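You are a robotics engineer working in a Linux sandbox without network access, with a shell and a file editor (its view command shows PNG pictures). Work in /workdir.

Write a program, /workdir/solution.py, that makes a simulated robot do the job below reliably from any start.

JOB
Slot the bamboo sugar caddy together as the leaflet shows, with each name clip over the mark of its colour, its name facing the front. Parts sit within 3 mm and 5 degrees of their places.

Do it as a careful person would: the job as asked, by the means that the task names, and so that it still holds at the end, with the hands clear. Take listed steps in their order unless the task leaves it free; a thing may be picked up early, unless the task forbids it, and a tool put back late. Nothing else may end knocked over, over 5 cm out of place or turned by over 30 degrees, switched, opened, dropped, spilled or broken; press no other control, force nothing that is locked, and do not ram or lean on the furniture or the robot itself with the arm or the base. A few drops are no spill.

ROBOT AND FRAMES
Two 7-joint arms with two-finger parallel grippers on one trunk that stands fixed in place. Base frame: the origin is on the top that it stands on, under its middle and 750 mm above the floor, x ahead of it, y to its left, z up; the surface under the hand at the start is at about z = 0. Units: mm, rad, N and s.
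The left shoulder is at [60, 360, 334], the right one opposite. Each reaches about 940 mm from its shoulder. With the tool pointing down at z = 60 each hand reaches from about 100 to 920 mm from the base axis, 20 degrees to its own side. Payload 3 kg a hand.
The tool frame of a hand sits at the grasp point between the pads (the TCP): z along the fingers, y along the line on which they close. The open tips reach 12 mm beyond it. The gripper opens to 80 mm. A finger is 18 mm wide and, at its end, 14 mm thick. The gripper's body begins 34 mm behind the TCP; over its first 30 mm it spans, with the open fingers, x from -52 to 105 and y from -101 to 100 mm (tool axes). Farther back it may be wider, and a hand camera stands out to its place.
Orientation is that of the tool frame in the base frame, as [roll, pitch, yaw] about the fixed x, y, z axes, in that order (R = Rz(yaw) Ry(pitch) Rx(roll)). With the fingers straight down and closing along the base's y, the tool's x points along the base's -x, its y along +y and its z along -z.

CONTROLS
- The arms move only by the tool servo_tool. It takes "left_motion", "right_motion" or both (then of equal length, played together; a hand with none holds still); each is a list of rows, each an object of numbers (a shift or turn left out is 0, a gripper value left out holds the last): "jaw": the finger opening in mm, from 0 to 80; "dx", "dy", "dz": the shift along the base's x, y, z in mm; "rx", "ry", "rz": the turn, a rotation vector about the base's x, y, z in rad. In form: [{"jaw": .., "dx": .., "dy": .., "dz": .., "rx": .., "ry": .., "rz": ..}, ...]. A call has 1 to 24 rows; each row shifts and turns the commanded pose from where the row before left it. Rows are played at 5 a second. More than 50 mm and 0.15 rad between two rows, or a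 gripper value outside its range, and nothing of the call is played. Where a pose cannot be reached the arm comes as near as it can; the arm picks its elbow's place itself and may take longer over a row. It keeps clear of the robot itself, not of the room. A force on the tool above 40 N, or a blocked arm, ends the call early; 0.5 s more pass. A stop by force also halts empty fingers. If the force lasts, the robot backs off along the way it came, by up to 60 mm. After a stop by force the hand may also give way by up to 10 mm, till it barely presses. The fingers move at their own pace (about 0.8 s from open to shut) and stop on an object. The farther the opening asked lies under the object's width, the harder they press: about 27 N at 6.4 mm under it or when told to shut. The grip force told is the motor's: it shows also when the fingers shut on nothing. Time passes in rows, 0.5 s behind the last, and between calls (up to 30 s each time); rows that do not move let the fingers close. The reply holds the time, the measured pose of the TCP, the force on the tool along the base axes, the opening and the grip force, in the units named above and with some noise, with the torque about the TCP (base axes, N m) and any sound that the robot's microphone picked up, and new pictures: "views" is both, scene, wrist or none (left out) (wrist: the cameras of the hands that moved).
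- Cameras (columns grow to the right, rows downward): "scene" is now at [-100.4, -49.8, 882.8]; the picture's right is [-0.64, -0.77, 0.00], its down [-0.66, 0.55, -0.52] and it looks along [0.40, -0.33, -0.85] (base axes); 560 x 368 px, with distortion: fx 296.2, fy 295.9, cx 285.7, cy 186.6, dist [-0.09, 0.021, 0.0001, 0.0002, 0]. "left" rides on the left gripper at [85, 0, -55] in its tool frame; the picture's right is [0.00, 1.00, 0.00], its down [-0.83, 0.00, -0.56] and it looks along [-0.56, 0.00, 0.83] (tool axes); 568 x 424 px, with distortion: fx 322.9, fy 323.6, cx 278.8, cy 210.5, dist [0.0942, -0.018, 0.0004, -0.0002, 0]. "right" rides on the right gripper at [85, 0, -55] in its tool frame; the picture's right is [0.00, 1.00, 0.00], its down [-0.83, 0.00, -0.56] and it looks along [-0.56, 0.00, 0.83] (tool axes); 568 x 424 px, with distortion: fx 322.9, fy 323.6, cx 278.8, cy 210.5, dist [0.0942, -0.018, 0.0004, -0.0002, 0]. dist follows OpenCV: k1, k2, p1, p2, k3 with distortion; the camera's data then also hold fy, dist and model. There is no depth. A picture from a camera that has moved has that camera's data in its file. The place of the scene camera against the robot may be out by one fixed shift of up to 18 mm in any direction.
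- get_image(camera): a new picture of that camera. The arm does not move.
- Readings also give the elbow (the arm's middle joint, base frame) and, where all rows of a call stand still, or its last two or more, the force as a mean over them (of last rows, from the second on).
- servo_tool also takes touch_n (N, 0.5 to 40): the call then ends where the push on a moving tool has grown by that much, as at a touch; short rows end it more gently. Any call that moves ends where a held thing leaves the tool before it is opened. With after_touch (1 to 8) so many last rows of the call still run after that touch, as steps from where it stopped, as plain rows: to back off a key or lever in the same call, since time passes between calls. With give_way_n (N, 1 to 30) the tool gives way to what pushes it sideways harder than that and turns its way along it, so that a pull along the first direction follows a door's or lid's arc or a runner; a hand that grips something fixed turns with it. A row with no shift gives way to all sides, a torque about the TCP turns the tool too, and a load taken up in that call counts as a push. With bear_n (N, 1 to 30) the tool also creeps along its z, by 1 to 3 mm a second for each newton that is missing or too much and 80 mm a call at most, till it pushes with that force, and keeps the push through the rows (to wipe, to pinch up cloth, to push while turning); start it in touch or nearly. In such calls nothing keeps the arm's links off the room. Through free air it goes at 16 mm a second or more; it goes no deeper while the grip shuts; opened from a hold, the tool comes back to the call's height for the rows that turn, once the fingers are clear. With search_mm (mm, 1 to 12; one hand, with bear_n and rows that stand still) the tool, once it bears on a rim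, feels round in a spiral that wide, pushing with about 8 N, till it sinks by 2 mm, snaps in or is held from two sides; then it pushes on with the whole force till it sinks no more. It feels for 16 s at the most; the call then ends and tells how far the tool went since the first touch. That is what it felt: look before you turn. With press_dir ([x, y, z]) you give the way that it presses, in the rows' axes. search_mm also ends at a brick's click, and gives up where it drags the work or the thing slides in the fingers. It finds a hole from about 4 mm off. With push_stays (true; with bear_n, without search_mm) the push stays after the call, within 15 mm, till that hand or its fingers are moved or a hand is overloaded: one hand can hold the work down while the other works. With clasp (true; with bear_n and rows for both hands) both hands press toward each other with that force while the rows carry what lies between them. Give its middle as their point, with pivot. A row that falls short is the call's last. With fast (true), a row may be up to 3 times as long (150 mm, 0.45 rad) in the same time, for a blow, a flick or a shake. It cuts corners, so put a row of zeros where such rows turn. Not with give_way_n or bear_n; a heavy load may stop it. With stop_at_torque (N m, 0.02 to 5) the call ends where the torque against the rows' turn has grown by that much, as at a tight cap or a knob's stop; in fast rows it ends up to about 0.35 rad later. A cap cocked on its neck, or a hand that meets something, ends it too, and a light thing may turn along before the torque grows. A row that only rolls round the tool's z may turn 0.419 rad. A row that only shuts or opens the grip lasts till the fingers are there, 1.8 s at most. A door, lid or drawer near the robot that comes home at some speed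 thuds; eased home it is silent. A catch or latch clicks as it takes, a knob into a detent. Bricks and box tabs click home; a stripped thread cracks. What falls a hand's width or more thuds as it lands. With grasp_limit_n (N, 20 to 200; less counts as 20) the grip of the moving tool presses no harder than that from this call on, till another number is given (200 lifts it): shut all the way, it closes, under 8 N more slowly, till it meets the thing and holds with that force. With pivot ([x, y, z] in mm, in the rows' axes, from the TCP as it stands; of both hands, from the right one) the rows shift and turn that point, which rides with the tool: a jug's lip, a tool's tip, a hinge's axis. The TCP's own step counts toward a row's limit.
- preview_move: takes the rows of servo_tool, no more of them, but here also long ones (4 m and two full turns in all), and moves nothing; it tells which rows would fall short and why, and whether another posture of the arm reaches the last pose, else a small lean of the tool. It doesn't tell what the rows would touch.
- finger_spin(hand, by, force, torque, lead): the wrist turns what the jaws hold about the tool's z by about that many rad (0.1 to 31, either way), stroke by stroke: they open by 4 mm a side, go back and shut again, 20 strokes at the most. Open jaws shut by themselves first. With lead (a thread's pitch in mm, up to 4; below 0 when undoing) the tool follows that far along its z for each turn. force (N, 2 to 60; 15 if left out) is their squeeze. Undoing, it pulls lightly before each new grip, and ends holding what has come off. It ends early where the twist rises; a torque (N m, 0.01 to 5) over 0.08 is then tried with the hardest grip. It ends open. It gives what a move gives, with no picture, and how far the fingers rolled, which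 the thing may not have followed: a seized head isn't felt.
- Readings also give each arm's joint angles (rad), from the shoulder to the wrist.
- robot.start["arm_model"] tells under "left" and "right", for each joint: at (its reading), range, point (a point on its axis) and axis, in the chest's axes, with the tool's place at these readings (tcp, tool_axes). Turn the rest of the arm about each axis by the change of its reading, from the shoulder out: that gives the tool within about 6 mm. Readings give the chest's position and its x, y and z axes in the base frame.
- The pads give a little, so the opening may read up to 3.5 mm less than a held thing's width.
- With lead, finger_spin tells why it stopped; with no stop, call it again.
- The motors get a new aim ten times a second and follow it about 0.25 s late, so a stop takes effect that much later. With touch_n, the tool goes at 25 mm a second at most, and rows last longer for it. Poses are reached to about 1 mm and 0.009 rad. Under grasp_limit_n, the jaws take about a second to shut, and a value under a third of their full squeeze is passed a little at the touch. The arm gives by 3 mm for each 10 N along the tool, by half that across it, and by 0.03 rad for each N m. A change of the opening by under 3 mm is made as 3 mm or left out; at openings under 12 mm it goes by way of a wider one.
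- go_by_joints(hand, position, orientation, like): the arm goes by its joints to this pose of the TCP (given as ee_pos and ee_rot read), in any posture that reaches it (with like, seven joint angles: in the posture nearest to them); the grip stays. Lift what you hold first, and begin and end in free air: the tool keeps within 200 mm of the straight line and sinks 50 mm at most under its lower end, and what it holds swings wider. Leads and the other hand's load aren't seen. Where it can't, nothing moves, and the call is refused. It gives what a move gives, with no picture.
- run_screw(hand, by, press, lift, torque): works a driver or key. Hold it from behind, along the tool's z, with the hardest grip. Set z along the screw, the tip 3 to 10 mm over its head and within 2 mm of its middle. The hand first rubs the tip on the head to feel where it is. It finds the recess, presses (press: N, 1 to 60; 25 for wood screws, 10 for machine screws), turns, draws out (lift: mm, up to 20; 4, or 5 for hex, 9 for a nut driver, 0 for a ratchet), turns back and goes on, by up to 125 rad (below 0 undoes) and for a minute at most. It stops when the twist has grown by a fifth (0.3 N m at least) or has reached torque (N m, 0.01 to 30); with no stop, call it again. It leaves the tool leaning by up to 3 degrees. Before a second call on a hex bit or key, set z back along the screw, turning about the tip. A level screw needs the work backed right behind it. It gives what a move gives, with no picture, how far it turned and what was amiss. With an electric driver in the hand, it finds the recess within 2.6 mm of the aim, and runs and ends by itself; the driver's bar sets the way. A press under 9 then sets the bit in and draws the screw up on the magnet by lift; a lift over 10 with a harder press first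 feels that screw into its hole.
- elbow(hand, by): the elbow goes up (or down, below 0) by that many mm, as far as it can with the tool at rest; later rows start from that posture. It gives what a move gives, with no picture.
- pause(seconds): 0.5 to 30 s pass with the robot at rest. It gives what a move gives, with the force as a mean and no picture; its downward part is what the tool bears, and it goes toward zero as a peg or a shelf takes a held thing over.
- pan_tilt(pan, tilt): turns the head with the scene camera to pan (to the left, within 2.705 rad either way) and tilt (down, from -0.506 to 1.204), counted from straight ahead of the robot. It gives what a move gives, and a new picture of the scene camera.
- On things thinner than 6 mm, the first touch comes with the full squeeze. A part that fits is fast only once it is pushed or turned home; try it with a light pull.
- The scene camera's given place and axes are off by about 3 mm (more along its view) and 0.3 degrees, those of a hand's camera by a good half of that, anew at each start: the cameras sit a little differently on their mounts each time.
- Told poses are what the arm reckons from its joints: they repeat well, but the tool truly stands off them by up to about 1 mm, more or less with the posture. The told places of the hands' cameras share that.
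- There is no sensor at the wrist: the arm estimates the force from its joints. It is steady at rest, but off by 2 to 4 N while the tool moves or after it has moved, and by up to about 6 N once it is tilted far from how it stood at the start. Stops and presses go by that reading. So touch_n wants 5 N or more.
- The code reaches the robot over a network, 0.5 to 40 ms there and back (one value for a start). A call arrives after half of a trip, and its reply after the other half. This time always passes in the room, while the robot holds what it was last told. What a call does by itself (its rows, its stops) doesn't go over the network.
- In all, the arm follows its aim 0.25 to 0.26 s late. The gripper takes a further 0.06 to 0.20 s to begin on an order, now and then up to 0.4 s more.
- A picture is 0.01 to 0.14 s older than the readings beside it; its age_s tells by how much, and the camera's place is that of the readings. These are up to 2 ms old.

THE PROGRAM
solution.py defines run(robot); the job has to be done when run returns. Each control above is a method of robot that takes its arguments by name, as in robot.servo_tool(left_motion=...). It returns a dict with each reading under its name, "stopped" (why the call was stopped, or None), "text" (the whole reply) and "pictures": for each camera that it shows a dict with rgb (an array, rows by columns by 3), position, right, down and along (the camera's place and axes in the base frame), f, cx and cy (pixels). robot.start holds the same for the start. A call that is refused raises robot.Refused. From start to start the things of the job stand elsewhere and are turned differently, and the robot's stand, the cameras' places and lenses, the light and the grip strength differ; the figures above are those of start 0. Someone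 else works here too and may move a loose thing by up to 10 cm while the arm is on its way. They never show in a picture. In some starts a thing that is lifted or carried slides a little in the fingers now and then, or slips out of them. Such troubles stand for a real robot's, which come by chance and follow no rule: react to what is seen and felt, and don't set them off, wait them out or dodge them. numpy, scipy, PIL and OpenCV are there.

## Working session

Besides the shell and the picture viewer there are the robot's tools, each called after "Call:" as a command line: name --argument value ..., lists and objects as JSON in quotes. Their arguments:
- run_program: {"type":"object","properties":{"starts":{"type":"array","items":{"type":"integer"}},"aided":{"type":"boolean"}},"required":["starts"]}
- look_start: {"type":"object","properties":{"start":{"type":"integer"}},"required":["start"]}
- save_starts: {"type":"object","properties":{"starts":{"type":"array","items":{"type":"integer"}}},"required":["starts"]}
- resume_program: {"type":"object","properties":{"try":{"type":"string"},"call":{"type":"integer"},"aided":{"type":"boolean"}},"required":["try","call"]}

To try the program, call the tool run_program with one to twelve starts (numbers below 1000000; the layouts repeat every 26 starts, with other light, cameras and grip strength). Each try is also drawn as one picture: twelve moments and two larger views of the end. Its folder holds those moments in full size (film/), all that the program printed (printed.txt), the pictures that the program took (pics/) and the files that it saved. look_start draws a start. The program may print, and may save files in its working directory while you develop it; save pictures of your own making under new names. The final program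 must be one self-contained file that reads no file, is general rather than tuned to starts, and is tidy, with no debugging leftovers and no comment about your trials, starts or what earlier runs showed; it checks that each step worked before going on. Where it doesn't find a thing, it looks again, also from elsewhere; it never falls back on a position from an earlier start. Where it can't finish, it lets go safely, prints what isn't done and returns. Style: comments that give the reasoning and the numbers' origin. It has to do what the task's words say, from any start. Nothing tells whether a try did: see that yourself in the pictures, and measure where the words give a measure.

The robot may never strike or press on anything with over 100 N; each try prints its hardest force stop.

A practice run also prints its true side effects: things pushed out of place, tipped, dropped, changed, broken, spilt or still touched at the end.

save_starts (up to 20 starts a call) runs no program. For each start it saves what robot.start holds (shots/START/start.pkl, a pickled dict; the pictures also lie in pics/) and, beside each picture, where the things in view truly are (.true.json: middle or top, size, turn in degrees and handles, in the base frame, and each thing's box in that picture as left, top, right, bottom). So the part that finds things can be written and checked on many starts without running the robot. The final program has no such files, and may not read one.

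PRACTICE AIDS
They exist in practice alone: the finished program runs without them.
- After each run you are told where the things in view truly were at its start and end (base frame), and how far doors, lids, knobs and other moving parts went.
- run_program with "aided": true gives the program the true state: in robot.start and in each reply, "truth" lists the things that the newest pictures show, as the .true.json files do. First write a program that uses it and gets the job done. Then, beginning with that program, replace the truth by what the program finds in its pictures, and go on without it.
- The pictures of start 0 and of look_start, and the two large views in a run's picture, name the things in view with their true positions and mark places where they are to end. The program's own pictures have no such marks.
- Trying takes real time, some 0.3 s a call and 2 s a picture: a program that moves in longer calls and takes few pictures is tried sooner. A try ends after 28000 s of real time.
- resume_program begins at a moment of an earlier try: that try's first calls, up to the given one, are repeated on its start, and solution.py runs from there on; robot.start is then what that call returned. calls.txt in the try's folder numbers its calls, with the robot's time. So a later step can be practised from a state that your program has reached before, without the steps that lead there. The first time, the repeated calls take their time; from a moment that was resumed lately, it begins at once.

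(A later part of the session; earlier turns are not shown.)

View /workdir/runs/024_start63/film.png

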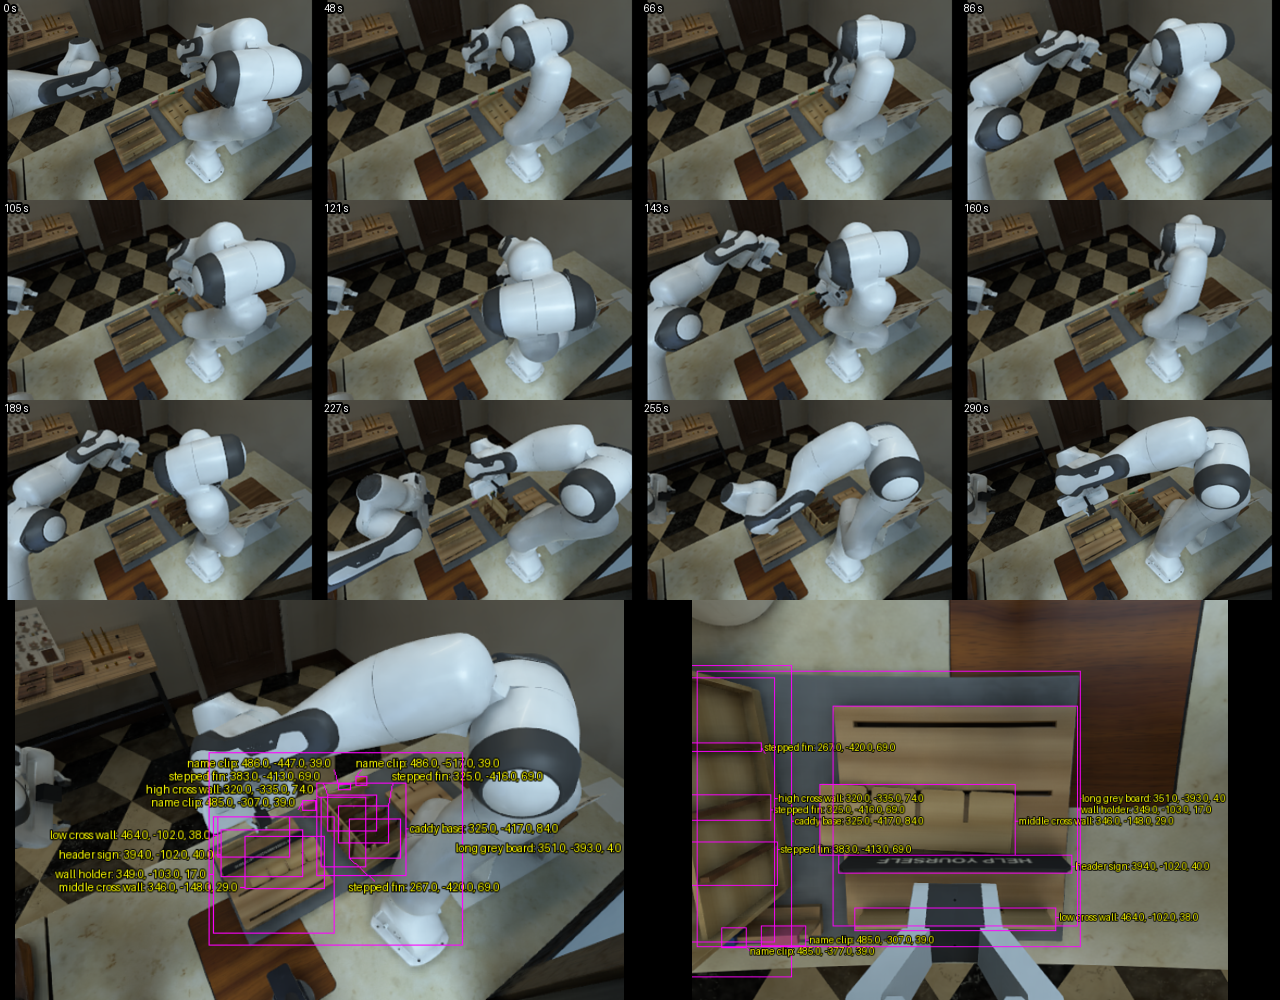

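Call:
run_program --starts '[77,79,80,82,83,84,85,86,87,88,89,97]'

```text
start 77: the program ran to its end; ended at 254 s after 145 calls; force stops 0; side effects: none; picture: runs/025_start77/film.png
truly, at the start (base frame, mm): caddy base middle [328.0, -446.0, 84.0], turned 86.0 degrees; stepped fin middle [334.0, -770.0, 71.0], turned -179.0 degrees; stepped fin middle [333.0, -705.0, 71.0], turned -179.0 degrees; stepped fin middle [331.0, -640.0, 71.0], turned -179.0 degrees; low cross wall middle [456.0, -143.0, 38.0], turned 91.0 degrees; middle cross wall middle [306.0, -146.0, 51.0], turned 91.0 degrees; high cross wall middle [226.0, -147.0, 63.0], turned 91.0 degrees; header sign middle [386.0, -144.0, 40.0], turned 91.0 degrees; name clip middle [482.0, -417.0, 39.0], turned 91.0 degrees; name clip middle [485.0, -557.0, 39.0], turned 91.0 degrees; name clip middle [480.0, -347.0, 39.0], turned 91.0 degrees; name clip middle [483.0, -487.0, 39.0], turned 91.0 degrees; long grey board middle [347.0, -435.0, 4.0], turned 91.0 degrees; clip rail middle [483.0, -452.0, 28.0], turned 91.0 degrees; wall holder middle [341.0, -145.0, 17.0], turned 91.0 degrees; fin holder middle [333.0, -705.0, 17.0], turned 91.0 degrees
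truly, at the end (base frame, mm): caddy base middle [328.0, -446.0, 84.0], turned 86.0 degrees; stepped fin middle [325.0, -504.0, 69.0], turned 176.0 degrees; stepped fin middle [329.0, -446.0, 69.0], turned 176.0 degrees; stepped fin middle [332.0, -388.0, 69.0], turned 176.0 degrees; low cross wall middle [456.0, -143.0, 38.0], turned 91.0 degrees; middle cross wall middle [306.0, -146.0, 51.0], turned 91.0 degrees; high cross wall middle [263.0, -163.0, 76.0], turned 72.0 degrees; header sign middle [386.0, -144.0, 40.0], turned 91.0 degrees; name clip middle [482.0, -417.0, 39.0], turned 91.0 degrees; name clip middle [485.0, -557.0, 39.0], turned 91.0 degrees; name clip middle [480.0, -347.0, 39.0], turned 91.0 degrees; name clip middle [483.0, -487.0, 39.0], turned 91.0 degrees; wall holder middle [341.0, -145.0, 17.0], turned 91.0 degrees; long grey board middle [347.0, -435.0, 4.0], turned 91.0 degrees
The job is broken off: the high cross wall is neither in its seat nor in its holder
Not in place: high cross wall, middle cross wall, low cross wall, header sign, name clip, name clip, name clip, name clip.
calls 145 t 253.8 cpu 75

start 79: the program ran to its end; ended at 601 s after 379 calls; force stops 0; side effects: none; picture: runs/025_start79/film.png
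truly, at the start (base frame, mm): caddy base middle [325.0, -464.0, 84.0], turned 91.0 degrees; stepped fin middle [343.0, -799.0, 71.0], turned -179.0 degrees; stepped fin middle [341.0, -734.0, 71.0], turned -179.0 degrees; stepped fin middle [340.0, -669.0, 71.0], turned -179.0 degrees; low cross wall middle [463.0, -171.0, 38.0], turned 91.0 degrees; middle cross wall middle [313.0, -175.0, 51.0], turned 91.0 degrees; high cross wall middle [233.0, -177.0, 63.0], turned 91.0 degrees; header sign middle [393.0, -173.0, 40.0], turned 91.0 degrees; name clip middle [489.0, -445.0, 39.0], turned 91.0 degrees; name clip middle [493.0, -585.0, 39.0], turned 91.0 degrees; name clip middle [488.0, -375.0, 39.0], turned 91.0 degrees; name clip middle [491.0, -515.0, 39.0], turned 91.0 degrees; long grey board middle [355.0, -464.0, 4.0], turned 91.0 degrees; clip rail middle [490.0, -480.0, 28.0], turned 91.0 degrees; fin holder middle [341.0, -734.0, 17.0], turned 91.0 degrees; wall holder middle [348.0, -174.0, 17.0], turned 91.0 degrees
truly, at the end (base frame, mm): caddy base middle [325.0, -465.0, 84.0], turned 91.0 degrees; stepped fin middle [326.0, -523.0, 69.0], turned -178.0 degrees; stepped fin middle [325.0, -464.0, 69.0], turned -178.0 degrees; stepped fin middle [324.0, -406.0, 69.0], turned -178.0 degrees; low cross wall middle [407.0, -462.0, 49.0], turned 92.0 degrees; middle cross wall middle [325.0, -464.0, 62.0], turned -89.0 degrees; high cross wall middle [243.0, -467.0, 74.0], turned -88.0 degrees; header sign middle [243.0, -467.0, 152.0], turned -89.0 degrees; name clip middle [410.0, -549.0, 65.0], turned 91.0 degrees; name clip middle [408.0, -491.0, 65.0], turned 91.0 degrees; name clip middle [407.0, -434.0, 65.0], turned 92.0 degrees; name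 clip middle [405.0, -376.0, 65.0], turned 91.0 degrees; clip rail middle [489.0, -480.0, 28.0], turned 92.0 degrees; long grey board middle [355.0, -464.0, 4.0], turned 91.0 degrees; fin holder middle [341.0, -734.0, 17.0], turned 91.0 degrees; wall holder middle [347.0, -174.0, 17.0], turned 92.0 degrees
All parts were seen in their places.
calls 379 t 600.8 cpu 120

start 80: the program ran to its end; ended at 594 s after 378 calls; force stops 0; side effects: none; picture: runs/025_start80/film.png
truly, at the start (base frame, mm): caddy base middle [361.0, -514.0, 84.0], turned 91.0 degrees; stepped fin middle [374.0, -849.0, 71.0], turned -179.0 degrees; stepped fin middle [374.0, -784.0, 71.0], turned -179.0 degrees; stepped fin middle [373.0, -719.0, 71.0], turned -179.0 degrees; low cross wall middle [503.0, -223.0, 38.0], turned 91.0 degrees; middle cross wall middle [353.0, -224.0, 51.0], turned 91.0 degrees; high cross wall middle [273.0, -225.0, 63.0], turned 91.0 degrees; header sign middle [433.0, -224.0, 40.0], turned 91.0 degrees; name clip middle [526.0, -498.0, 39.0], turned 91.0 degrees; name clip middle [527.0, -638.0, 39.0], turned 91.0 degrees; name clip middle [525.0, -428.0, 39.0], turned 91.0 degrees; name clip middle [526.0, -568.0, 39.0], turned 91.0 degrees; long grey board middle [391.0, -514.0, 4.0], turned 91.0 degrees; clip rail middle [526.0, -533.0, 28.0], turned 91.0 degrees; wall holder middle [388.0, -224.0, 17.0], turned 91.0 degrees; fin holder middle [374.0, -784.0, 17.0], turned 91.0 degrees
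truly, at the end (base frame, mm): caddy base middle [361.0, -514.0, 84.0], turned 91.0 degrees; stepped fin middle [362.0, -573.0, 69.0], turned -179.0 degrees; stepped fin middle [361.0, -515.0, 69.0], turned -179.0 degrees; stepped fin middle [361.0, -457.0, 69.0], turned -179.0 degrees; low cross wall middle [443.0, -514.0, 49.0], turned 91.0 degrees; middle cross wall middle [361.0, -515.0, 62.0], turned -89.0 degrees; high cross wall middle [279.0, -516.0, 74.0], turned -89.0 degrees; header sign middle [279.0, -516.0, 152.0], turned -89.0 degrees; name clip middle [445.0, -602.0, 65.0], turned 91.0 degrees; name clip middle [444.0, -543.0, 65.0], turned 91.0 degrees; name clip middle [443.0, -486.0, 65.0], turned 91.0 degrees; name clip middle [442.0, -428.0, 65.0], turned 91.0 degrees; clip rail middle [525.0, -533.0, 28.0], turned 91.0 degrees; long grey board middle [391.0, -514.0, 4.0], turned 91.0 degrees; fin holder middle [374.0, -784.0, 17.0], turned 91.0 degrees; wall holder middle [387.0, -224.0, 17.0], turned 91.0 degrees
All parts were seen in their places.
calls 378 t 594.3 cpu 112

start 82: the program ran to its end; ended at 610 s after 376 calls; force stops 0; side effects: none; picture: runs/025_start82/film.png
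truly, at the start (base frame, mm): caddy base middle [380.0, -456.0, 84.0], turned 90.0 degrees; stepped fin middle [388.0, -791.0, 71.0], turned 180.0 degrees; stepped fin middle [388.0, -726.0, 71.0], turned 180.0 degrees; stepped fin middle [389.0, -661.0, 71.0], turned 180.0 degrees; low cross wall middle [527.0, -167.0, 38.0], turned 90.0 degrees; middle cross wall middle [377.0, -166.0, 51.0], turned 90.0 degrees; high cross wall middle [297.0, -165.0, 63.0], turned 90.0 degrees; header sign middle [457.0, -167.0, 40.0], turned 90.0 degrees; name clip middle [545.0, -442.0, 39.0], turned 90.0 degrees; name clip middle [544.0, -582.0, 39.0], turned 90.0 degrees; name clip middle [546.0, -372.0, 39.0], turned 90.0 degrees; name clip middle [545.0, -512.0, 39.0], turned 90.0 degrees; wall holder middle [412.0, -166.0, 17.0], turned 90.0 degrees; long grey board middle [410.0, -456.0, 4.0], turned 90.0 degrees; clip rail middle [545.0, -477.0, 28.0], turned 90.0 degrees; leaflet middle [103.0, -717.0, 133.0], turned 96.0 degrees
truly, at the end (base frame, mm): caddy base middle [380.0, -456.0, 84.0], turned 90.0 degrees; stepped fin middle [380.0, -514.0, 69.0], turned 180.0 degrees; stepped fin middle [381.0, -456.0, 69.0], turned 180.0 degrees; stepped fin middle [381.0, -398.0, 69.0], turned 180.0 degrees; low cross wall middle [463.0, -456.0, 49.0], turned 90.0 degrees; middle cross wall middle [380.0, -456.0, 62.0], turned -90.0 degrees; high cross wall middle [298.0, -456.0, 74.0], turned -90.0 degrees; header sign middle [298.0, -456.0, 152.0], turned -90.0 degrees; name clip middle [463.0, -544.0, 65.0], turned 90.0 degrees; name clip middle [463.0, -486.0, 65.0], turned 90.0 degrees; name clip middle [463.0, -427.0, 65.0], turned 90.0 degrees; name clip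 middle [463.0, -370.0, 65.0], turned 90.0 degrees; clip rail middle [544.0, -477.0, 28.0], turned 90.0 degrees; long grey board middle [410.0, -456.0, 4.0], turned 90.0 degrees; fin holder middle [388.0, -726.0, 17.0], turned 90.0 degrees; wall holder middle [412.0, -166.0, 17.0], turned 90.0 degrees
All parts were seen in their places.
calls 376 t 609.5 cpu 116

start 83: the program ran to its end; ended at 595 s after 376 calls; force stops 0; side effects: none; picture: runs/025_start83/film.png
truly, at the start (base frame, mm): caddy base middle [368.0, -471.0, 84.0], turned 87.0 degrees; stepped fin middle [363.0, -806.0, 71.0], turned 177.0 degrees; stepped fin middle [366.0, -741.0, 71.0], turned 177.0 degrees; stepped fin middle [369.0, -676.0, 71.0], turned 177.0 degrees; low cross wall middle [527.0, -188.0, 38.0], turned 87.0 degrees; middle cross wall middle [377.0, -181.0, 51.0], turned 87.0 degrees; high cross wall middle [297.0, -177.0, 63.0], turned 87.0 degrees; header sign middle [457.0, -185.0, 40.0], turned 87.0 degrees; name clip middle [534.0, -464.0, 39.0], turned 87.0 degrees; name clip middle [527.0, -603.0, 39.0], turned 87.0 degrees; name clip middle [537.0, -394.0, 39.0], turned 87.0 degrees; name clip middle [531.0, -534.0, 39.0], turned 87.0 degrees; long grey board middle [398.0, -472.0, 4.0], turned 87.0 degrees; wall holder middle [412.0, -183.0, 17.0], turned 87.0 degrees; clip rail middle [532.0, -499.0, 28.0], turned 87.0 degrees
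truly, at the end (base frame, mm): caddy base middle [368.0, -471.0, 84.0], turned 87.0 degrees; stepped fin middle [366.0, -529.0, 69.0], turned 177.0 degrees; stepped fin middle [369.0, -471.0, 69.0], turned 178.0 degrees; stepped fin middle [371.0, -413.0, 69.0], turned 177.0 degrees; low cross wall middle [451.0, -475.0, 49.0], turned 88.0 degrees; middle cross wall middle [369.0, -471.0, 62.0], turned -93.0 degrees; high cross wall middle [287.0, -467.0, 74.0], turned -93.0 degrees; header sign middle [287.0, -467.0, 152.0], turned -93.0 degrees; name clip middle [447.0, -561.0, 65.0], turned 87.0 degrees; name clip middle [449.0, -504.0, 65.0], turned 87.0 degrees; name clip middle [452.0, -445.0, 65.0], turned 88.0 degrees; name clip middle [454.0, -388.0, 65.0], turned 88.0 degrees; clip rail middle [533.0, -499.0, 28.0], turned 87.0 degrees; long grey board middle [398.0, -472.0, 4.0], turned 87.0 degrees; fin holder middle [366.0, -741.0, 17.0], turned 87.0 degrees; wall holder middle [412.0, -183.0, 17.0], turned 87.0 degrees
All parts were seen in their places.
calls 376 t 595.4 cpu 117

start 84: the program ran to its end; ended at 607 s after 380 calls; force stops 0; side effects: none; picture: runs/025_start84/film.png
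truly, at the start (base frame, mm): caddy base middle [338.0, -480.0, 84.0], turned 90.0 degrees; stepped fin middle [349.0, -815.0, 71.0], turned -180.0 degrees; stepped fin middle [349.0, -750.0, 71.0], turned -180.0 degrees; stepped fin middle [349.0, -685.0, 71.0], turned -180.0 degrees; low cross wall middle [481.0, -190.0, 38.0], turned 90.0 degrees; middle cross wall middle [331.0, -190.0, 51.0], turned 90.0 degrees; high cross wall middle [251.0, -191.0, 63.0], turned 90.0 degrees; header sign middle [411.0, -190.0, 40.0], turned 90.0 degrees; name clip middle [503.0, -464.0, 39.0], turned 90.0 degrees; name clip middle [503.0, -604.0, 39.0], turned 90.0 degrees; name clip middle [502.0, -394.0, 39.0], turned 90.0 degrees; name clip middle [503.0, -534.0, 39.0], turned 90.0 degrees; long grey board middle [368.0, -480.0, 4.0], turned 90.0 degrees; clip rail middle [503.0, -499.0, 28.0], turned 90.0 degrees; wall holder middle [366.0, -190.0, 17.0], turned 90.0 degrees; fin holder middle [349.0, -750.0, 17.0], turned 90.0 degrees
truly, at the end (base frame, mm): caddy base middle [337.0, -481.0, 84.0], turned 91.0 degrees; stepped fin middle [338.0, -539.0, 69.0], turned -179.0 degrees; stepped fin middle [338.0, -481.0, 69.0], turned -179.0 degrees; stepped fin middle [337.0, -423.0, 69.0], turned -179.0 degrees; low cross wall middle [420.0, -479.0, 49.0], turned 91.0 degrees; middle cross wall middle [338.0, -481.0, 62.0], turned -89.0 degrees; high cross wall middle [256.0, -482.0, 74.0], turned -89.0 degrees; header sign middle [256.0, -482.0, 152.0], turned -89.0 degrees; name clip middle [421.0, -567.0, 65.0], turned 91.0 degrees; name clip middle [420.0, -509.0, 65.0], turned 91.0 degrees; name clip middle [419.0, -451.0, 65.0], turned 91.0 degrees; name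 clip middle [419.0, -393.0, 65.0], turned 91.0 degrees; clip rail middle [503.0, -499.0, 28.0], turned 91.0 degrees; long grey board middle [368.0, -480.0, 4.0], turned 90.0 degrees; fin holder middle [349.0, -750.0, 17.0], turned 90.0 degrees; wall holder middle [366.0, -190.0, 17.0], turned 90.0 degrees
All parts were seen in their places.
calls 380 t 606.7 cpu 116

start 85: the program ran to its end; ended at 591 s after 377 calls; force stops 0; side effects: none; picture: runs/025_start85/film.png
truly, at the start (base frame, mm): caddy base middle [338.0, -501.0, 84.0], turned 92.0 degrees; stepped fin middle [358.0, -771.0, 71.0], turned -178.0 degrees; stepped fin middle [356.0, -706.0, 71.0], turned -178.0 degrees; low cross wall middle [473.0, -206.0, 38.0], turned 92.0 degrees; middle cross wall middle [323.0, -212.0, 51.0], turned 92.0 degrees; high cross wall middle [243.0, -215.0, 63.0], turned 92.0 degrees; header sign middle [403.0, -209.0, 40.0], turned 92.0 degrees; name clip middle [503.0, -480.0, 39.0], turned 92.0 degrees; name clip middle [508.0, -620.0, 39.0], turned 92.0 degrees; name clip middle [500.0, -410.0, 39.0], turned 92.0 degrees; name clip middle [505.0, -550.0, 39.0], turned 92.0 degrees; clip rail middle [504.0, -515.0, 28.0], turned 92.0 degrees; long grey board middle [368.0, -500.0, 4.0], turned 92.0 degrees; wall holder middle [358.0, -210.0, 17.0], turned 92.0 degrees; fin holder middle [358.0, -771.0, 17.0], turned 92.0 degrees
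truly, at the end (base frame, mm): caddy base middle [338.0, -501.0, 84.0], turned 92.0 degrees; stepped fin middle [341.0, -559.0, 69.0], turned -178.0 degrees; stepped fin middle [339.0, -501.0, 69.0], turned -178.0 degrees; stepped fin middle [337.0, -443.0, 69.0], turned -178.0 degrees; low cross wall middle [421.0, -498.0, 49.0], turned 92.0 degrees; middle cross wall middle [339.0, -501.0, 62.0], turned -88.0 degrees; high cross wall middle [257.0, -504.0, 74.0], turned -88.0 degrees; header sign middle [257.0, -505.0, 152.0], turned -88.0 degrees; name clip middle [424.0, -586.0, 65.0], turned 92.0 degrees; name clip middle [422.0, -528.0, 65.0], turned 92.0 degrees; name clip middle [420.0, -471.0, 65.0], turned 92.0 degrees; name clip middle [417.0, -413.0, 65.0], turned 92.0 degrees; clip rail middle [503.0, -515.0, 28.0], turned 92.0 degrees; long grey board middle [368.0, -500.0, 4.0], turned 92.0 degrees; fin holder middle [358.0, -770.0, 17.0], turned 92.0 degrees; wall holder middle [358.0, -210.0, 17.0], turned 92.0 degrees
All parts were seen in their places.
calls 377 t 590.7 cpu 115

start 86: the program ran to its end; ended at 594 s after 376 calls; force stops 0; side effects: none; picture: runs/025_start86/film.png
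truly, at the start (base frame, mm): caddy base middle [362.0, -487.0, 84.0], turned 89.0 degrees; stepped fin middle [366.0, -823.0, 71.0], turned 179.0 degrees; stepped fin middle [367.0, -758.0, 71.0], turned 179.0 degrees; stepped fin middle [368.0, -693.0, 71.0], turned 179.0 degrees; low cross wall middle [512.0, -200.0, 38.0], turned 89.0 degrees; middle cross wall middle [362.0, -197.0, 51.0], turned 89.0 degrees; high cross wall middle [282.0, -196.0, 63.0], turned 89.0 degrees; header sign middle [442.0, -199.0, 40.0], turned 89.0 degrees; name clip middle [527.0, -475.0, 39.0], turned 89.0 degrees; name clip middle [525.0, -615.0, 39.0], turned 89.0 degrees; name clip middle [528.0, -405.0, 39.0], turned 89.0 degrees; name clip middle [526.0, -545.0, 39.0], turned 89.0 degrees; long grey board middle [392.0, -488.0, 4.0], turned 89.0 degrees; clip rail middle [526.0, -510.0, 28.0], turned 89.0 degrees; fin holder middle [367.0, -758.0, 17.0], turned 89.0 degrees; leaflet middle [39.0, -703.0, 133.0], turned 105.0 degrees
truly, at the end (base frame, mm): caddy base middle [362.0, -488.0, 84.0], turned 89.0 degrees; stepped fin middle [361.0, -546.0, 69.0], turned 179.0 degrees; stepped fin middle [362.0, -488.0, 69.0], turned 179.0 degrees; stepped fin middle [363.0, -430.0, 69.0], turned 179.0 degrees; low cross wall middle [444.0, -488.0, 49.0], turned 89.0 degrees; middle cross wall middle [362.0, -488.0, 62.0], turned -91.0 degrees; high cross wall middle [280.0, -487.0, 74.0], turned -91.0 degrees; header sign middle [280.0, -487.0, 152.0], turned -91.0 degrees; name clip middle [443.0, -576.0, 65.0], turned 89.0 degrees; name clip middle [444.0, -518.0, 65.0], turned 89.0 degrees; name clip middle [444.0, -460.0, 65.0], turned 89.0 degrees; name clip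 middle [445.0, -402.0, 65.0], turned 89.0 degrees; clip rail middle [526.0, -510.0, 28.0], turned 89.0 degrees; long grey board middle [392.0, -488.0, 4.0], turned 89.0 degrees; fin holder middle [367.0, -758.0, 17.0], turned 89.0 degrees; wall holder middle [397.0, -198.0, 17.0], turned 89.0 degrees
All parts were seen in their places.
calls 376 t 594.3 cpu 114

start 87: the program ran to its end; ended at 596 s after 378 calls; force stops 0; side effects: none; picture: runs/025_start87/film.png
truly, at the start (base frame, mm): caddy base middle [331.0, -476.0, 84.0], turned 90.0 degrees; stepped fin middle [340.0, -746.0, 71.0], turned 180.0 degrees; stepped fin middle [340.0, -681.0, 71.0], turned 180.0 degrees; low cross wall middle [477.0, -187.0, 38.0], turned 90.0 degrees; middle cross wall middle [327.0, -186.0, 51.0], turned 90.0 degrees; high cross wall middle [247.0, -186.0, 63.0], turned 90.0 degrees; header sign middle [407.0, -187.0, 40.0], turned 90.0 degrees; name clip middle [496.0, -462.0, 39.0], turned 90.0 degrees; name clip middle [496.0, -602.0, 39.0], turned 90.0 degrees; name clip middle [496.0, -392.0, 39.0], turned 90.0 degrees; name clip middle [496.0, -532.0, 39.0], turned 90.0 degrees; clip rail middle [496.0, -497.0, 28.0], turned 90.0 degrees; long grey board middle [361.0, -476.0, 4.0], turned 90.0 degrees; wall holder middle [362.0, -186.0, 17.0], turned 90.0 degrees; fin holder middle [340.0, -746.0, 17.0], turned 90.0 degrees
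truly, at the end (base frame, mm): caddy base middle [331.0, -476.0, 84.0], turned 90.0 degrees; stepped fin middle [331.0, -535.0, 69.0], turned 180.0 degrees; stepped fin middle [331.0, -477.0, 69.0], turned 180.0 degrees; stepped fin middle [331.0, -419.0, 69.0], turned 180.0 degrees; low cross wall middle [413.0, -477.0, 49.0], turned 90.0 degrees; middle cross wall middle [331.0, -476.0, 62.0], turned -90.0 degrees; high cross wall middle [249.0, -476.0, 74.0], turned -90.0 degrees; header sign middle [249.0, -477.0, 152.0], turned -90.0 degrees; name clip middle [413.0, -564.0, 65.0], turned 90.0 degrees; name clip middle [412.0, -507.0, 65.0], turned 90.0 degrees; name clip middle [412.0, -448.0, 65.0], turned 90.0 degrees; name clip middle [413.0, -390.0, 65.0], turned 90.0 degrees; clip rail middle [496.0, -497.0, 28.0], turned 90.0 degrees; long grey board middle [361.0, -476.0, 4.0], turned 90.0 degrees; fin holder middle [340.0, -747.0, 17.0], turned 90.0 degrees; wall holder middle [361.0, -186.0, 17.0], turned 90.0 degrees
All parts were seen in their places.
calls 378 t 596.2 cpu 116

start 88: the program ran to its end; ended at 627 s after 379 calls; force stops 0; side effects: none; picture: runs/025_start88/film.png
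truly, at the start (base frame, mm): caddy base middle [313.0, -463.0, 84.0], turned 90.0 degrees; stepped fin middle [323.0, -733.0, 71.0], turned -180.0 degrees; stepped fin middle [323.0, -668.0, 71.0], turned -180.0 degrees; low cross wall middle [457.0, -173.0, 38.0], turned 90.0 degrees; middle cross wall middle [307.0, -173.0, 51.0], turned 90.0 degrees; high cross wall middle [227.0, -174.0, 63.0], turned 90.0 degrees; header sign middle [387.0, -173.0, 40.0], turned 90.0 degrees; name clip middle [478.0, -448.0, 39.0], turned 90.0 degrees; name clip middle [478.0, -588.0, 39.0], turned 90.0 degrees; name clip middle [477.0, -378.0, 39.0], turned 90.0 degrees; name clip middle [478.0, -518.0, 39.0], turned 90.0 degrees; clip rail middle [478.0, -483.0, 28.0], turned 90.0 degrees; long grey board middle [343.0, -463.0, 4.0], turned 90.0 degrees; wall holder middle [342.0, -173.0, 17.0], turned 90.0 degrees; fin holder middle [323.0, -733.0, 17.0], turned 90.0 degrees
truly, at the end (base frame, mm): caddy base middle [313.0, -463.0, 84.0], turned 90.0 degrees; stepped fin middle [313.0, -521.0, 69.0], turned 180.0 degrees; stepped fin middle [313.0, -463.0, 69.0], turned 180.0 degrees; stepped fin middle [313.0, -405.0, 69.0], turned 180.0 degrees; low cross wall middle [395.0, -463.0, 49.0], turned 90.0 degrees; middle cross wall middle [313.0, -463.0, 62.0], turned -90.0 degrees; high cross wall middle [231.0, -463.0, 74.0], turned -90.0 degrees; header sign middle [231.0, -464.0, 152.0], turned -90.0 degrees; name clip middle [395.0, -551.0, 65.0], turned 90.0 degrees; name clip middle [395.0, -492.0, 65.0], turned 90.0 degrees; name clip middle [395.0, -435.0, 65.0], turned 90.0 degrees; name clip middle [395.0, -377.0, 65.0], turned 90.0 degrees; clip rail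 middle [479.0, -483.0, 28.0], turned 90.0 degrees; long grey board middle [343.0, -463.0, 4.0], turned 90.0 degrees; fin holder middle [323.0, -733.0, 17.0], turned 90.0 degrees; wall holder middle [342.0, -173.0, 17.0], turned 90.0 degrees
All parts were seen in their places.
calls 379 t 626.5 cpu 121

start 89: the program ran to its end; ended at 799 s after 452 calls; force stops 0; side effects: none; picture: runs/025_start89/film.png
truly, at the start (base frame, mm): caddy base middle [324.0, -417.0, 84.0], turned 3.0 degrees; stepped fin middle [332.0, -728.0, 71.0], turned -180.0 degrees; stepped fin middle [331.0, -663.0, 71.0], turned -180.0 degrees; stepped fin middle [331.0, -598.0, 71.0], turned -180.0 degrees; low cross wall middle [464.0, -102.0, 38.0], turned 90.0 degrees; middle cross wall middle [314.0, -103.0, 51.0], turned 90.0 degrees; high cross wall middle [234.0, -103.0, 63.0], turned 90.0 degrees; header sign middle [394.0, -102.0, 40.0], turned 90.0 degrees; name clip middle [485.0, -377.0, 39.0], turned 90.0 degrees; name clip middle [486.0, -517.0, 39.0], turned 90.0 degrees; name clip middle [485.0, -307.0, 39.0], turned 90.0 degrees; name clip middle [486.0, -447.0, 39.0], turned 90.0 degrees; clip rail middle [485.0, -412.0, 28.0], turned 90.0 degrees; fin holder middle [331.0, -663.0, 17.0], turned 90.0 degrees; wall holder middle [349.0, -103.0, 17.0], turned 90.0 degrees; long grey board middle [350.0, -393.0, 4.0], turned 90.0 degrees
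truly, at the end (base frame, mm): caddy base middle [325.0, -417.0, 84.0], turned 3.0 degrees; stepped fin middle [267.0, -420.0, 69.0], turned 93.0 degrees; stepped fin middle [325.0, -416.0, 69.0], turned 93.0 degrees; stepped fin middle [383.0, -413.0, 69.0], turned 93.0 degrees; low cross wall middle [329.0, -498.0, 49.0], turned 3.0 degrees; middle cross wall middle [325.0, -416.0, 62.0], turned 3.0 degrees; high cross wall middle [320.0, -335.0, 74.0], turned 3.0 degrees; header sign middle [320.0, -334.0, 152.0], turned 3.0 degrees; name clip middle [243.0, -503.0, 65.0], turned 4.0 degrees; name clip middle [301.0, -500.0, 65.0], turned 3.0 degrees; name clip middle [358.0, -496.0, 65.0], turned 3.0 degrees; name clip middle [416.0, -494.0, 65.0], turned 3.0 degrees; fin holder middle [331.0, -662.0, 17.0], turned 90.0 degrees; long grey board middle [350.0, -393.0, 4.0], turned 90.0 degrees; clip rail middle [485.0, -412.0, 28.0], turned 90.0 degrees; leaflet middle [35.0, -735.0, 133.0], turned 84.0 degrees
All parts were seen in their places.
calls 452 t 798.6 cpu 185

start 97: the program ran to its end; ended at 732 s after 446 calls; force stops 0; side effects: none; picture: runs/025_start97/film.png
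truly, at the start (base frame, mm): caddy base middle [362.0, -496.0, 84.0], turned -7.0 degrees; stepped fin middle [380.0, -801.0, 71.0], turned 180.0 degrees; stepped fin middle [380.0, -736.0, 71.0], turned 180.0 degrees; stepped fin middle [381.0, -671.0, 71.0], turned 180.0 degrees; low cross wall middle [520.0, -177.0, 38.0], turned 90.0 degrees; middle cross wall middle [370.0, -176.0, 51.0], turned 90.0 degrees; high cross wall middle [290.0, -176.0, 63.0], turned 90.0 degrees; header sign middle [450.0, -177.0, 40.0], turned 90.0 degrees; name clip middle [538.0, -453.0, 39.0], turned 90.0 degrees; name clip middle [537.0, -593.0, 39.0], turned 90.0 degrees; name clip middle [538.0, -383.0, 39.0], turned 90.0 degrees; name clip middle [537.0, -523.0, 39.0], turned 90.0 degrees; long grey board middle [402.0, -466.0, 4.0], turned 90.0 degrees; fin holder middle [380.0, -736.0, 17.0], turned 90.0 degrees; clip rail middle [537.0, -488.0, 28.0], turned 90.0 degrees; wall holder middle [405.0, -176.0, 17.0], turned 90.0 degrees
truly, at the end (base frame, mm): caddy base middle [362.0, -496.0, 84.0], turned -7.0 degrees; stepped fin middle [305.0, -488.0, 69.0], turned 83.0 degrees; stepped fin middle [362.0, -496.0, 69.0], turned 83.0 degrees; stepped fin middle [420.0, -504.0, 69.0], turned 83.0 degrees; low cross wall middle [352.0, -577.0, 49.0], turned -8.0 degrees; middle cross wall middle [362.0, -496.0, 62.0], turned -7.0 degrees; high cross wall middle [372.0, -415.0, 74.0], turned -7.0 degrees; header sign middle [373.0, -415.0, 152.0], turned -7.0 degrees; name clip middle [266.0, -566.0, 65.0], turned -7.0 degrees; name clip middle [324.0, -573.0, 65.0], turned -8.0 degrees; name clip middle [381.0, -581.0, 65.0], turned -7.0 degrees; name clip middle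 [438.0, -588.0, 65.0], turned -8.0 degrees; fin holder middle [380.0, -736.0, 17.0], turned 89.0 degrees; long grey board middle [403.0, -467.0, 4.0], turned 90.0 degrees; leaflet middle [41.0, -704.0, 133.0], turned 102.0 degrees; clip rail middle [535.0, -488.0, 28.0], turned 89.0 degrees
All parts were seen in their places.
calls 446 t 732.1 cpu 145
```

```bash
cd /workdir && tail -n 48 runs/025_start77/log.txt | cut -c1-200; grep -c TROUBLE runs/025_start*/log.txt; grep -h -E "TROUBLE|SOUND" runs/025_start*/log.txt | cut -c1-150 | sort | uniq -c
```

```text
== plan high cross wall cost 14.7 fuss 7.2 short 8 [29. 0. 97.] lean 32 w 5.0 4.5s
  swing right [225.9 -118.2 281. ] [1.63, -0.45, -0.48, 2.59, -0.38, 1.52, -0.21] dq 0.07 w 14.6
 view 37 right call 118 t 202.4
   snap wall holder [-1. 1. 0. 0. 0. -0.]
   fit wall holder [0.5 -0.2 -0.3 0. 0. 0. ] 0.83of744 agr 0.71 [341.1 -144.1 7.6] 1.2 
  move [225.5 -117.5 154.6] err [0.3 -0.4 0.5] [0. 0.1 0.1] F [1.2 0.4 0. ] [0.1, -0.14, -0.08] w 14.6
 view 38 right call 120 t 204.7
   fit wall holder [-0.2 0.1 0.1 0. 0. 0. ] 0.83of331 agr 0.77 [340.9 -143.9 7.7] 1.2 
   fit high cross wall [0. 0. 0. 0. 0. -0.] 0.79of84 
   track high cross wall [0. 0. 0. 0. 0. -0.] 0.78 [0.78] 
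  move [225.4 -117.3 109.7] 7 err [0.5 -0.7 -0.3] [0. 0.1 0. ] F [-0.5 0.1 1.5] [0.11, -0.15, -0.03] w 14.6
  grip 0 4.7 F [-0.5 0. 1.6]
 view 39 right call 123 t 209.3
   fit high cross wall [0. -0.6 0. 0. 0. 0. ] 0.88of48 
  move [225.4 -117.3 137.7] err [0. -0.1 -0.5] [-0.1 0.1 0.1] F [1.3 0.2 -2.1] [-0.05, 0.08, -0.22] w 4.7
  move [225.4 -117.3 281.1] err [0.4 -0.6 -0.1] [-0.1 0.1 0.1] F [0.1 0.1 -0.8] [0.16, 0.09, -0.07] w 4.7
   STOP stopped (right hand): the held thing left the tool; the commanded pose is now the measured one call 126
  TROUBLE the arm was stopped on its way: stopped (right hand): the held thing left the tool; the commanded pose is now the measured one
  TROUBLE it has slipped from the fingers
== seek
  swing right [350.4 -446.8 240.7] [0.61, -1.03, -0.96, 2.87, -0.85, 1.21, -2.71] dq 0.02 w 0.0
 view 40 right call 129 t 220.8
   fit caddy base [0.4 -0.2 0.1 0. 0. 0.1] 0.62of1044 agr 0.23 [329.4 -446.1 8.2] -3.6 
  TROUBLE the caddy base is not where it was
== refind
  swing right [356.4 -445.4 337.8] [-0.2, -0.37, -0.0, 2.41, -0.11, 1.66, -0.18] dq 0.01 w 0.0
 view 41 right call 132 t 226.9
   search caddy base [329. -446. 8.4] -3.5 0.57 4.4s
== seek
  swing right [350.8 -446.8 240.3] [0.61, -1.03, -0.96, 2.87, -0.85, 1.21, -2.71] dq 0.02 w 0.0
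 view 42 right call 135 t 236.8
   fit caddy base [0.6 0. -0.3 0. 0. 0. ] 0.60of1046 agr 0.23 [329.5 -446. 8.1] -3.5 
   track high cross wall [0.9 0. 22.4 0.1 -0.3 -0.1] 0.21 [0.23] off 23.0
  swing right [329.2 -144.1 229. ] [0.78, -0.47, -0.11, 2.83, -0.06, 0.79, -2.44] dq 0.01 w 0.0
 view 43 right call 138 t 241.4
   snap wall holder [1. -1. 0. 0. 0. -0.]
   fit wall holder [-0.2 0.3 0.3 0. 0. 0. ] 0.59of637 agr 0.46 [341.7 -144.6 8. ] 1.2 
   track high cross wall [-4.8 0.1 -3.8 -0.2 -4.1 0. ] 0.09 [0.1] 
  swing right [278.2 -442.9 262.3] [-0.31, -0.54, 0.04, 2.75, -0.1, 1.48, -0.18] dq 0.01 w 0.0
 view 44 right call 141 t 247.3
   fit caddy base [0. 0. 0. 0. 0. 0.] 0.61of899 agr 0.52 [329. -446. 8.4] -3.5 
   track high cross wall [0. 0.2 24. -0.3 0.4 0. ] 0.10 [0.12] off 24.8
  swing right [223.7 -146.5 253. ] [0.72, -0.59, 0.01, 2.82, 0.29, 1.25, 0.57] dq 0.02 w 0.0
 view 45 right call 144 t 251.8
   fit wall holder [0. -0.2 0. 0. 0. 0. ] 0.46of606 agr 0.41 [341.8 -144.8 8. ] 1.2 
   track high cross wall [-7.2 -0.2 36.1 -0.4 -4.5 0.1] 0.24 [0.27] 
== let_go
  move [224.3 -147. 302.9] err [-0.2 -0.1 -0.3] [0.1 -0.2 0.2] F [2.2 2.8 -0.5] [-0.3, 0.2, -0.09] w 0.0
runs/025_start77/log.txt:3
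runs/025_start79/log.txt:0
runs/025_start80/log.txt:0
runs/025_start82/log.txt:0
runs/025_start83/log.txt:0
runs/025_start84/log.txt:0
runs/025_start85/log.txt:0
runs/025_start86/log.txt:0
runs/025_start87/log.txt:0
runs/025_start88/log.txt:0
runs/025_start89/log.txt:1
runs/025_start97/log.txt:3
      1   TROUBLE it has slipped from the fingers
      4   TROUBLE it slips from the fingers
      1   TROUBLE the arm was stopped on its way: stopped (right hand): the held thing left the tool; the commanded pose is now the measured one
      1   TROUBLE the caddy base is not where it was
```

View /workdir/runs/025_start77/film.png

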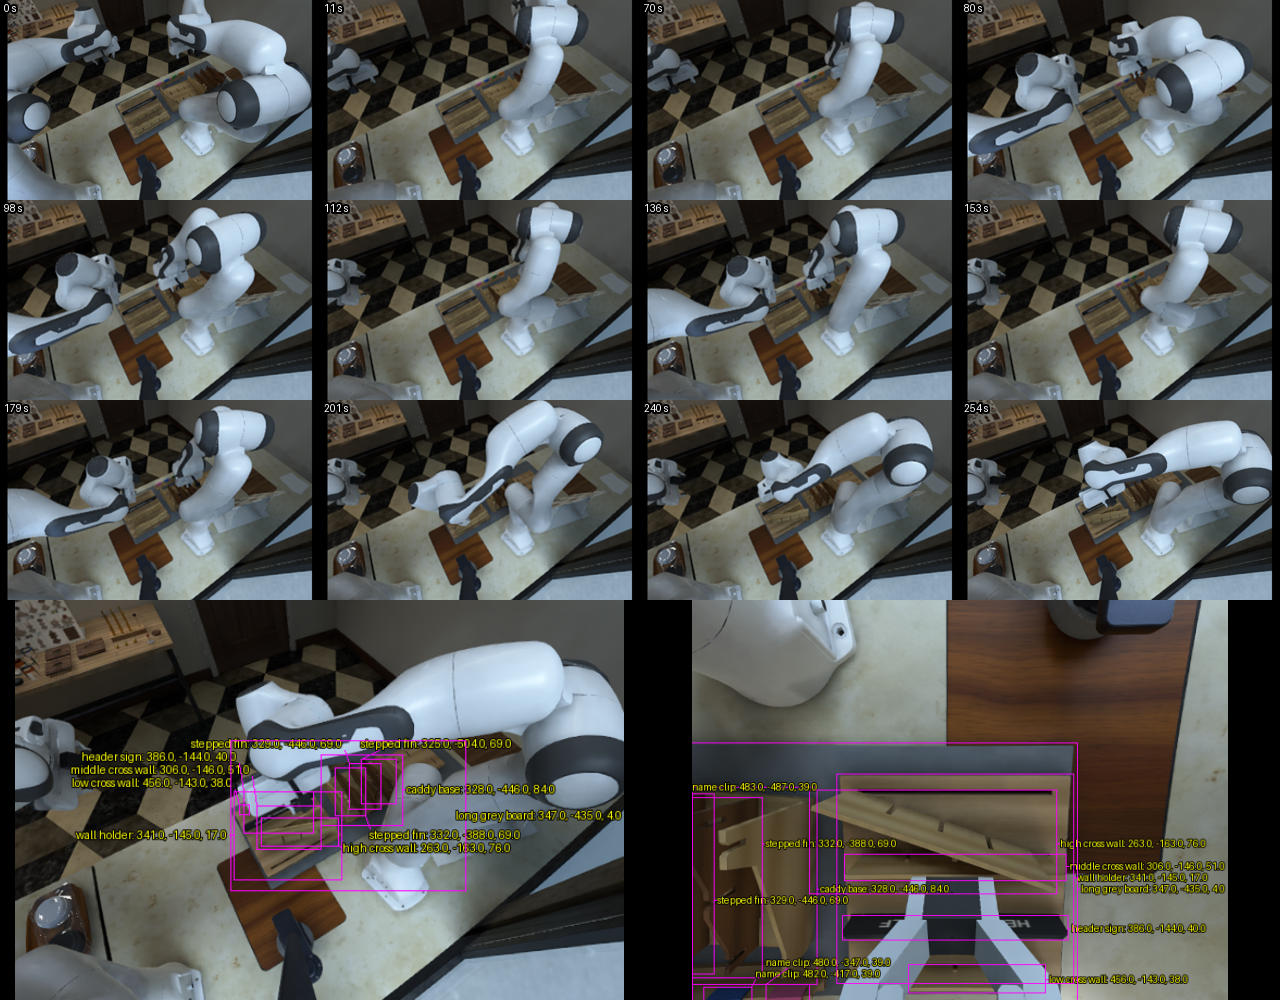

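```bash
cd /workdir && cat faults.py | head -70; cat replay.py; python3 - <<'E'
import glob,re
for f in sorted(glob.glob('runs/02[1-5]_start*/log.txt')):
    plan=''; out=[]; held=False
    for l in open(f):
        if l.startswith('== plan'): plan=re.sub(r'cost.*short \d+ ','',l[8:].strip()); plan=re.sub(r' w .*','',plan)
        if l.startswith('  grip 0'): held=True
        elif l.startswith('  grip'): held=False
        m=re.match(r'\s+track (.*?) \[(.*?)\]',l)
        if m and held:
            v=[float(x) for x in m.group(2).split()]
            if abs(v[2])>2 or abs(v[4])>1.5 or abs(v[0])>2.5: out.append(f'{plan}: dx {v[0]} dz {v[2]} ry {v[4]}')
        if 'slip' in l: out.append('SLIP '+('carry ' if 'has slipped' in l else '')+plan)
    if out: print(f[5:16], ' | '.join(out))
E
```

```text
# ---- fault injection: a second look after every part; a put-back of some; a wrong belief about one clip
_fit_in = Job.fit_in; _seen = set()
def _f(self, part, within=TOLERANCE):
    if id(part) not in _seen:
        _seen.add(id(part))
        if part in (self.fins[1], self.walls[0], self.walls[2], self.sign, self.clips[0]):
            self.pick(part, self.plan(part)); self.travel(self.plan(part).place); self.let_go()
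            part.sure = False
        if part is self.clips[1]:
            part.at = part.home = flat(-14, 0) @ part.at; part.sure = False
        _fit_in(self, part, within)
        part.sure = False
    return _fit_in(self, part, within)
Job.fit_in = _f
import sys,time,json,glob,pickle,os
exec(''.join(open(f).read() for f in sorted(glob.glob('/workdir/src/p*.py'))))
_h=open('/workdir/devhook.py').read(); exec(_h[_h.index('def _restore'):_h.index('_run = run')])
np.set_printoptions(precision=2,suppress=True,linewidth=170)
class R: start=pickle.load(open('/workdir/shots/0/start.pkl','rb'))
def newjob(): return Job(R())
def state(run,n): return pickle.load(open(f'/workdir/runs/{run}/v{n:03d}.pkl','rb'))
def getview(j,run,n):
    s=state(run,n); T=s['told']
    pic=dict(right=T[:3,0],down=T[:3,1],along=T[:3,2],position=T[:3,3],f=s['f'][0],fy=s['f'][1],cx=s['centre'][0],cy=s['centre'][1],dist=s['dist'],rgb=s['rgb'])
    fing=[[(FINGER,a[0]@flat(0,0,0,d)@flat(0,a[1]/2-0.7)) for d in(0,180)] for a in s['arms']]
    v=View(pic,j.arm.camera,fing[0]) if s['side']=='right' else View(pic,j.lookout.camera,fing[0]+fing[1]+[(HAND,s['arms'][0][0])])
    v.n=n; v.state=s
    return v
def restore(j,run,n):
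    _restore(j,state(run,n)); return getview(j,run,n)
def d6(A,B):
    v=apart(A,B); return np.r_[v[:3],np.degrees(v[3:])]
def draw(j,v,s=1.5):
    im=cv2.resize(np.clip(v.rgb*220/np.percentile(v.rgb,98),0,255).astype(np.uint8),None,fx=s,fy=s,interpolation=cv2.INTER_CUBIC)
    for _,E,o in j.scene.sightings([v],j.scene.things):
        miss,w=v.misses(E,3)
        for u,m,ww in zip(v.project(E[:,0]),miss,w): cv2.circle(im,tuple(np.round(((u+.5)*s-.5)*8).astype(int)),6,(0,255,0) if ww*np.exp(-.5*m**2)>.4 else (255,0,0),-1,cv2.LINE_AA,3)
    return im
def show(ims,cols=2):
    while len(ims)%cols: ims.append(ims[0]*0)
    cv2.imwrite('/workdir/pics/m.png',np.vstack([np.hstack(ims[i:i+cols]) for i in range(0,len(ims),cols)])[...,::-1])
021_start52 high cross wall [29. 0. 97.] lean 32: dx 9.0 dz -3.9 ry -7.4 | low cross wall [0. 0. 42.] lean 8: dx -0.3 dz 2.2 ry -0.1
021_start53 high cross wall [29. 0. 97.] lean 32: dx 0.4 dz 2.6 ry 0.0 | middle cross wall [29. 0. 67.] lean 24: dx 0.3 dz 2.2 ry 0.1 | low cross wall [0. 0. 42.] lean 0: dx -1.1 dz 2.3 ry 0.1
021_start54 fin 1 [0. 0. 67.] lean 24: dx 1.0 dz -11.3 ry 0.0 | SLIP fin 1 [0. 0. 67.] lean 24
021_start58 high cross wall [29. 0. 92.] lean 24: dx 0.0 dz -16.2 ry 0.4 | SLIP high cross wall [29. 0. 92.] lean 24 | high cross wall [29. 0. 92.] lean 24: dx -0.9 dz 2.2 ry -0.1 | SLIP header sign [30. 0. 44.] lean 24
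021_start61 header sign [30. 0. 44.] lean 24: dx 0.0 dz -9.7 ry 0.3 | SLIP header sign [30. 0. 44.] lean 24 | header sign [30. 0. 44.] lean 24: dx 0.0 dz -8.3 ry 0.2 | SLIP header sign [30. 0. 44.] lean 24 | header sign [30. 0. 44.] lean 24: dx 0.0 dz -13.0 ry 0.6 | SLIP header sign [30. 0. 44.] lean 24 | header sign [30. 0. 44.] lean 24: dx 0.0 dz -9.3 ry 0.9 | SLIP header sign [30. 0. 44.] lean 24 | header sign [30. 0. 44.] lean 24: dx 0.0 dz -10.5 ry 0.5 | SLIP header sign [30. 0. 44.] lean 24 | header sign [30. 0. 44.] lean 24: dx 0.1 dz -12.6 ry 3.9 | SLIP header sign [30. 0. 44.] lean 24 | header sign [30. 0. 44.] lean 24: dx 0.1 dz -12.0 ry 2.1 | SLIP header sign [30. 0. 44.] lean 24
021_start62 name clip [0. 0. -3.] lean -16: dx 4.0 dz -26.0 ry -7.9 | SLIP name clip [0. 0. -3.] lean -16
021_start63 SLIP carry high cross wall [-0.5 0.1 92.9] lean 24 | high cross wall [-0.5 0.1 92.9] lean 24: dx -2.9 dz 19.0 ry 1.9 | high cross wall [-0.5 0.1 92.9] lean 24: dx -0.8 dz 26.1 ry -0.1 | high cross wall [-0.5 0.1 92.9] lean 24: dx -1.9 dz 20.8 ry 0.5 | high cross wall [-0.5 0.1 92.9] lean 24: dx 2.0 dz -6.1 ry -3.0 | high cross wall [-0.5 0.1 92.9] lean 24: dx 2.4 dz 13.8 ry 2.2
021_start71 fin 2 [0. 0. 67.] lean 8: dx 0.2 dz 2.2 ry 0.1 | fin 3 [0. 0. 67.] lean 32: dx -0.1 dz 2.8 ry 0.2
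023_start65 high cross wall [29. 0. 97.] lean 32: dx 7.4 dz -2.5 ry -4.3
023_start66 header sign [0. 0. 44.] lean 24: dx -0.3 dz 2.4 ry 0.2 | SLIP name clip [0. 0. -3.] lean 0
023_start67 header sign [60. 0. 51.] lean 32: dx -0.1 dz 2.6 ry 2.8
023_start68 SLIP middle cross wall [0. 0. 67.] lean 8 | middle cross wall [0. 0. 67.] lean 8: dx 2.6 dz 1.1 ry -0.1 | header sign [0. 0. 44.] lean 24: dx 0.6 dz 2.7 ry 0.0
023_start69 SLIP fin 2 [0. 0. 67.] lean 8 | SLIP middle cross wall [0. 0. 67.] lean 16
023_start70 name clip [0. 0. -3.] lean 0: dx 0.6 dz -7.1 ry -1.8
023_start73 SLIP middle cross wall [29. 0. 67.] lean 24 | SLIP middle cross wall [29. 0. 67.] lean 24 | middle cross wall [29. 0. 67.] lean 24: dx 5.0 dz 7.4 ry -3.3 | name clip [0. 0. 1.] lean 0: dx 0.7 dz -5.0 ry 0.3
023_start76 SLIP header sign [30. 0. 51.] lean 32
024_start63 SLIP carry middle cross wall [0. 0. 67.] lean 24 | middle cross wall [0. 0. 67.] lean 24: dx 0.1 dz 13.6 ry 0.0 | middle cross wall [0. 0. 67.] lean 24: dx 1.9 dz 28.1 ry -3.3 | middle cross wall [0. 0. 67.] lean 24: dx 4.1 dz 20.9 ry 2.1
024_start76 SLIP high cross wall [29. 0. 97.] lean 32 | high cross wall [43. 0. 97.] lean 32: dx 1.8 dz 3.3 ry -1.3 | header sign [30. 0. 51.] lean 32: dx 0.4 dz 2.2 ry -0.1
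024_start81 SLIP low cross wall [0. 0. 42.] lean -8 | name clip [0. 0. 1.] lean 8: dx 0.5 dz -2.3 ry -0.6
025_start77 SLIP carry high cross wall [29. 0. 97.] lean 32 | high cross wall [29. 0. 97.] lean 32: dx 0.9 dz 22.4 ry -0.3 | high cross wall [29. 0. 97.] lean 32: dx -4.8 dz -3.8 ry -4.1 | high cross wall [29. 0. 97.] lean 32: dx 0.0 dz 24.0 ry 0.4 | high cross wall [29. 0. 97.] lean 32: dx -7.2 dz 36.1 ry -4.5
025_start80 header sign [0. 0. 44.] lean 24: dx -0.3 dz 2.1 ry 0.2
025_start89 SLIP name clip [0. 0. 1.] lean 32
025_start97 SLIP fin 1 [0. 0. 67.] lean 0 | SLIP fin 1 [0. 0. 67.] lean 8 | fin 1 [0. 0. 67.] lean 16: dx -1.1 dz 2.5 ry -0.1 | SLIP fin 3 [0. 0. 67.] lean 32
```

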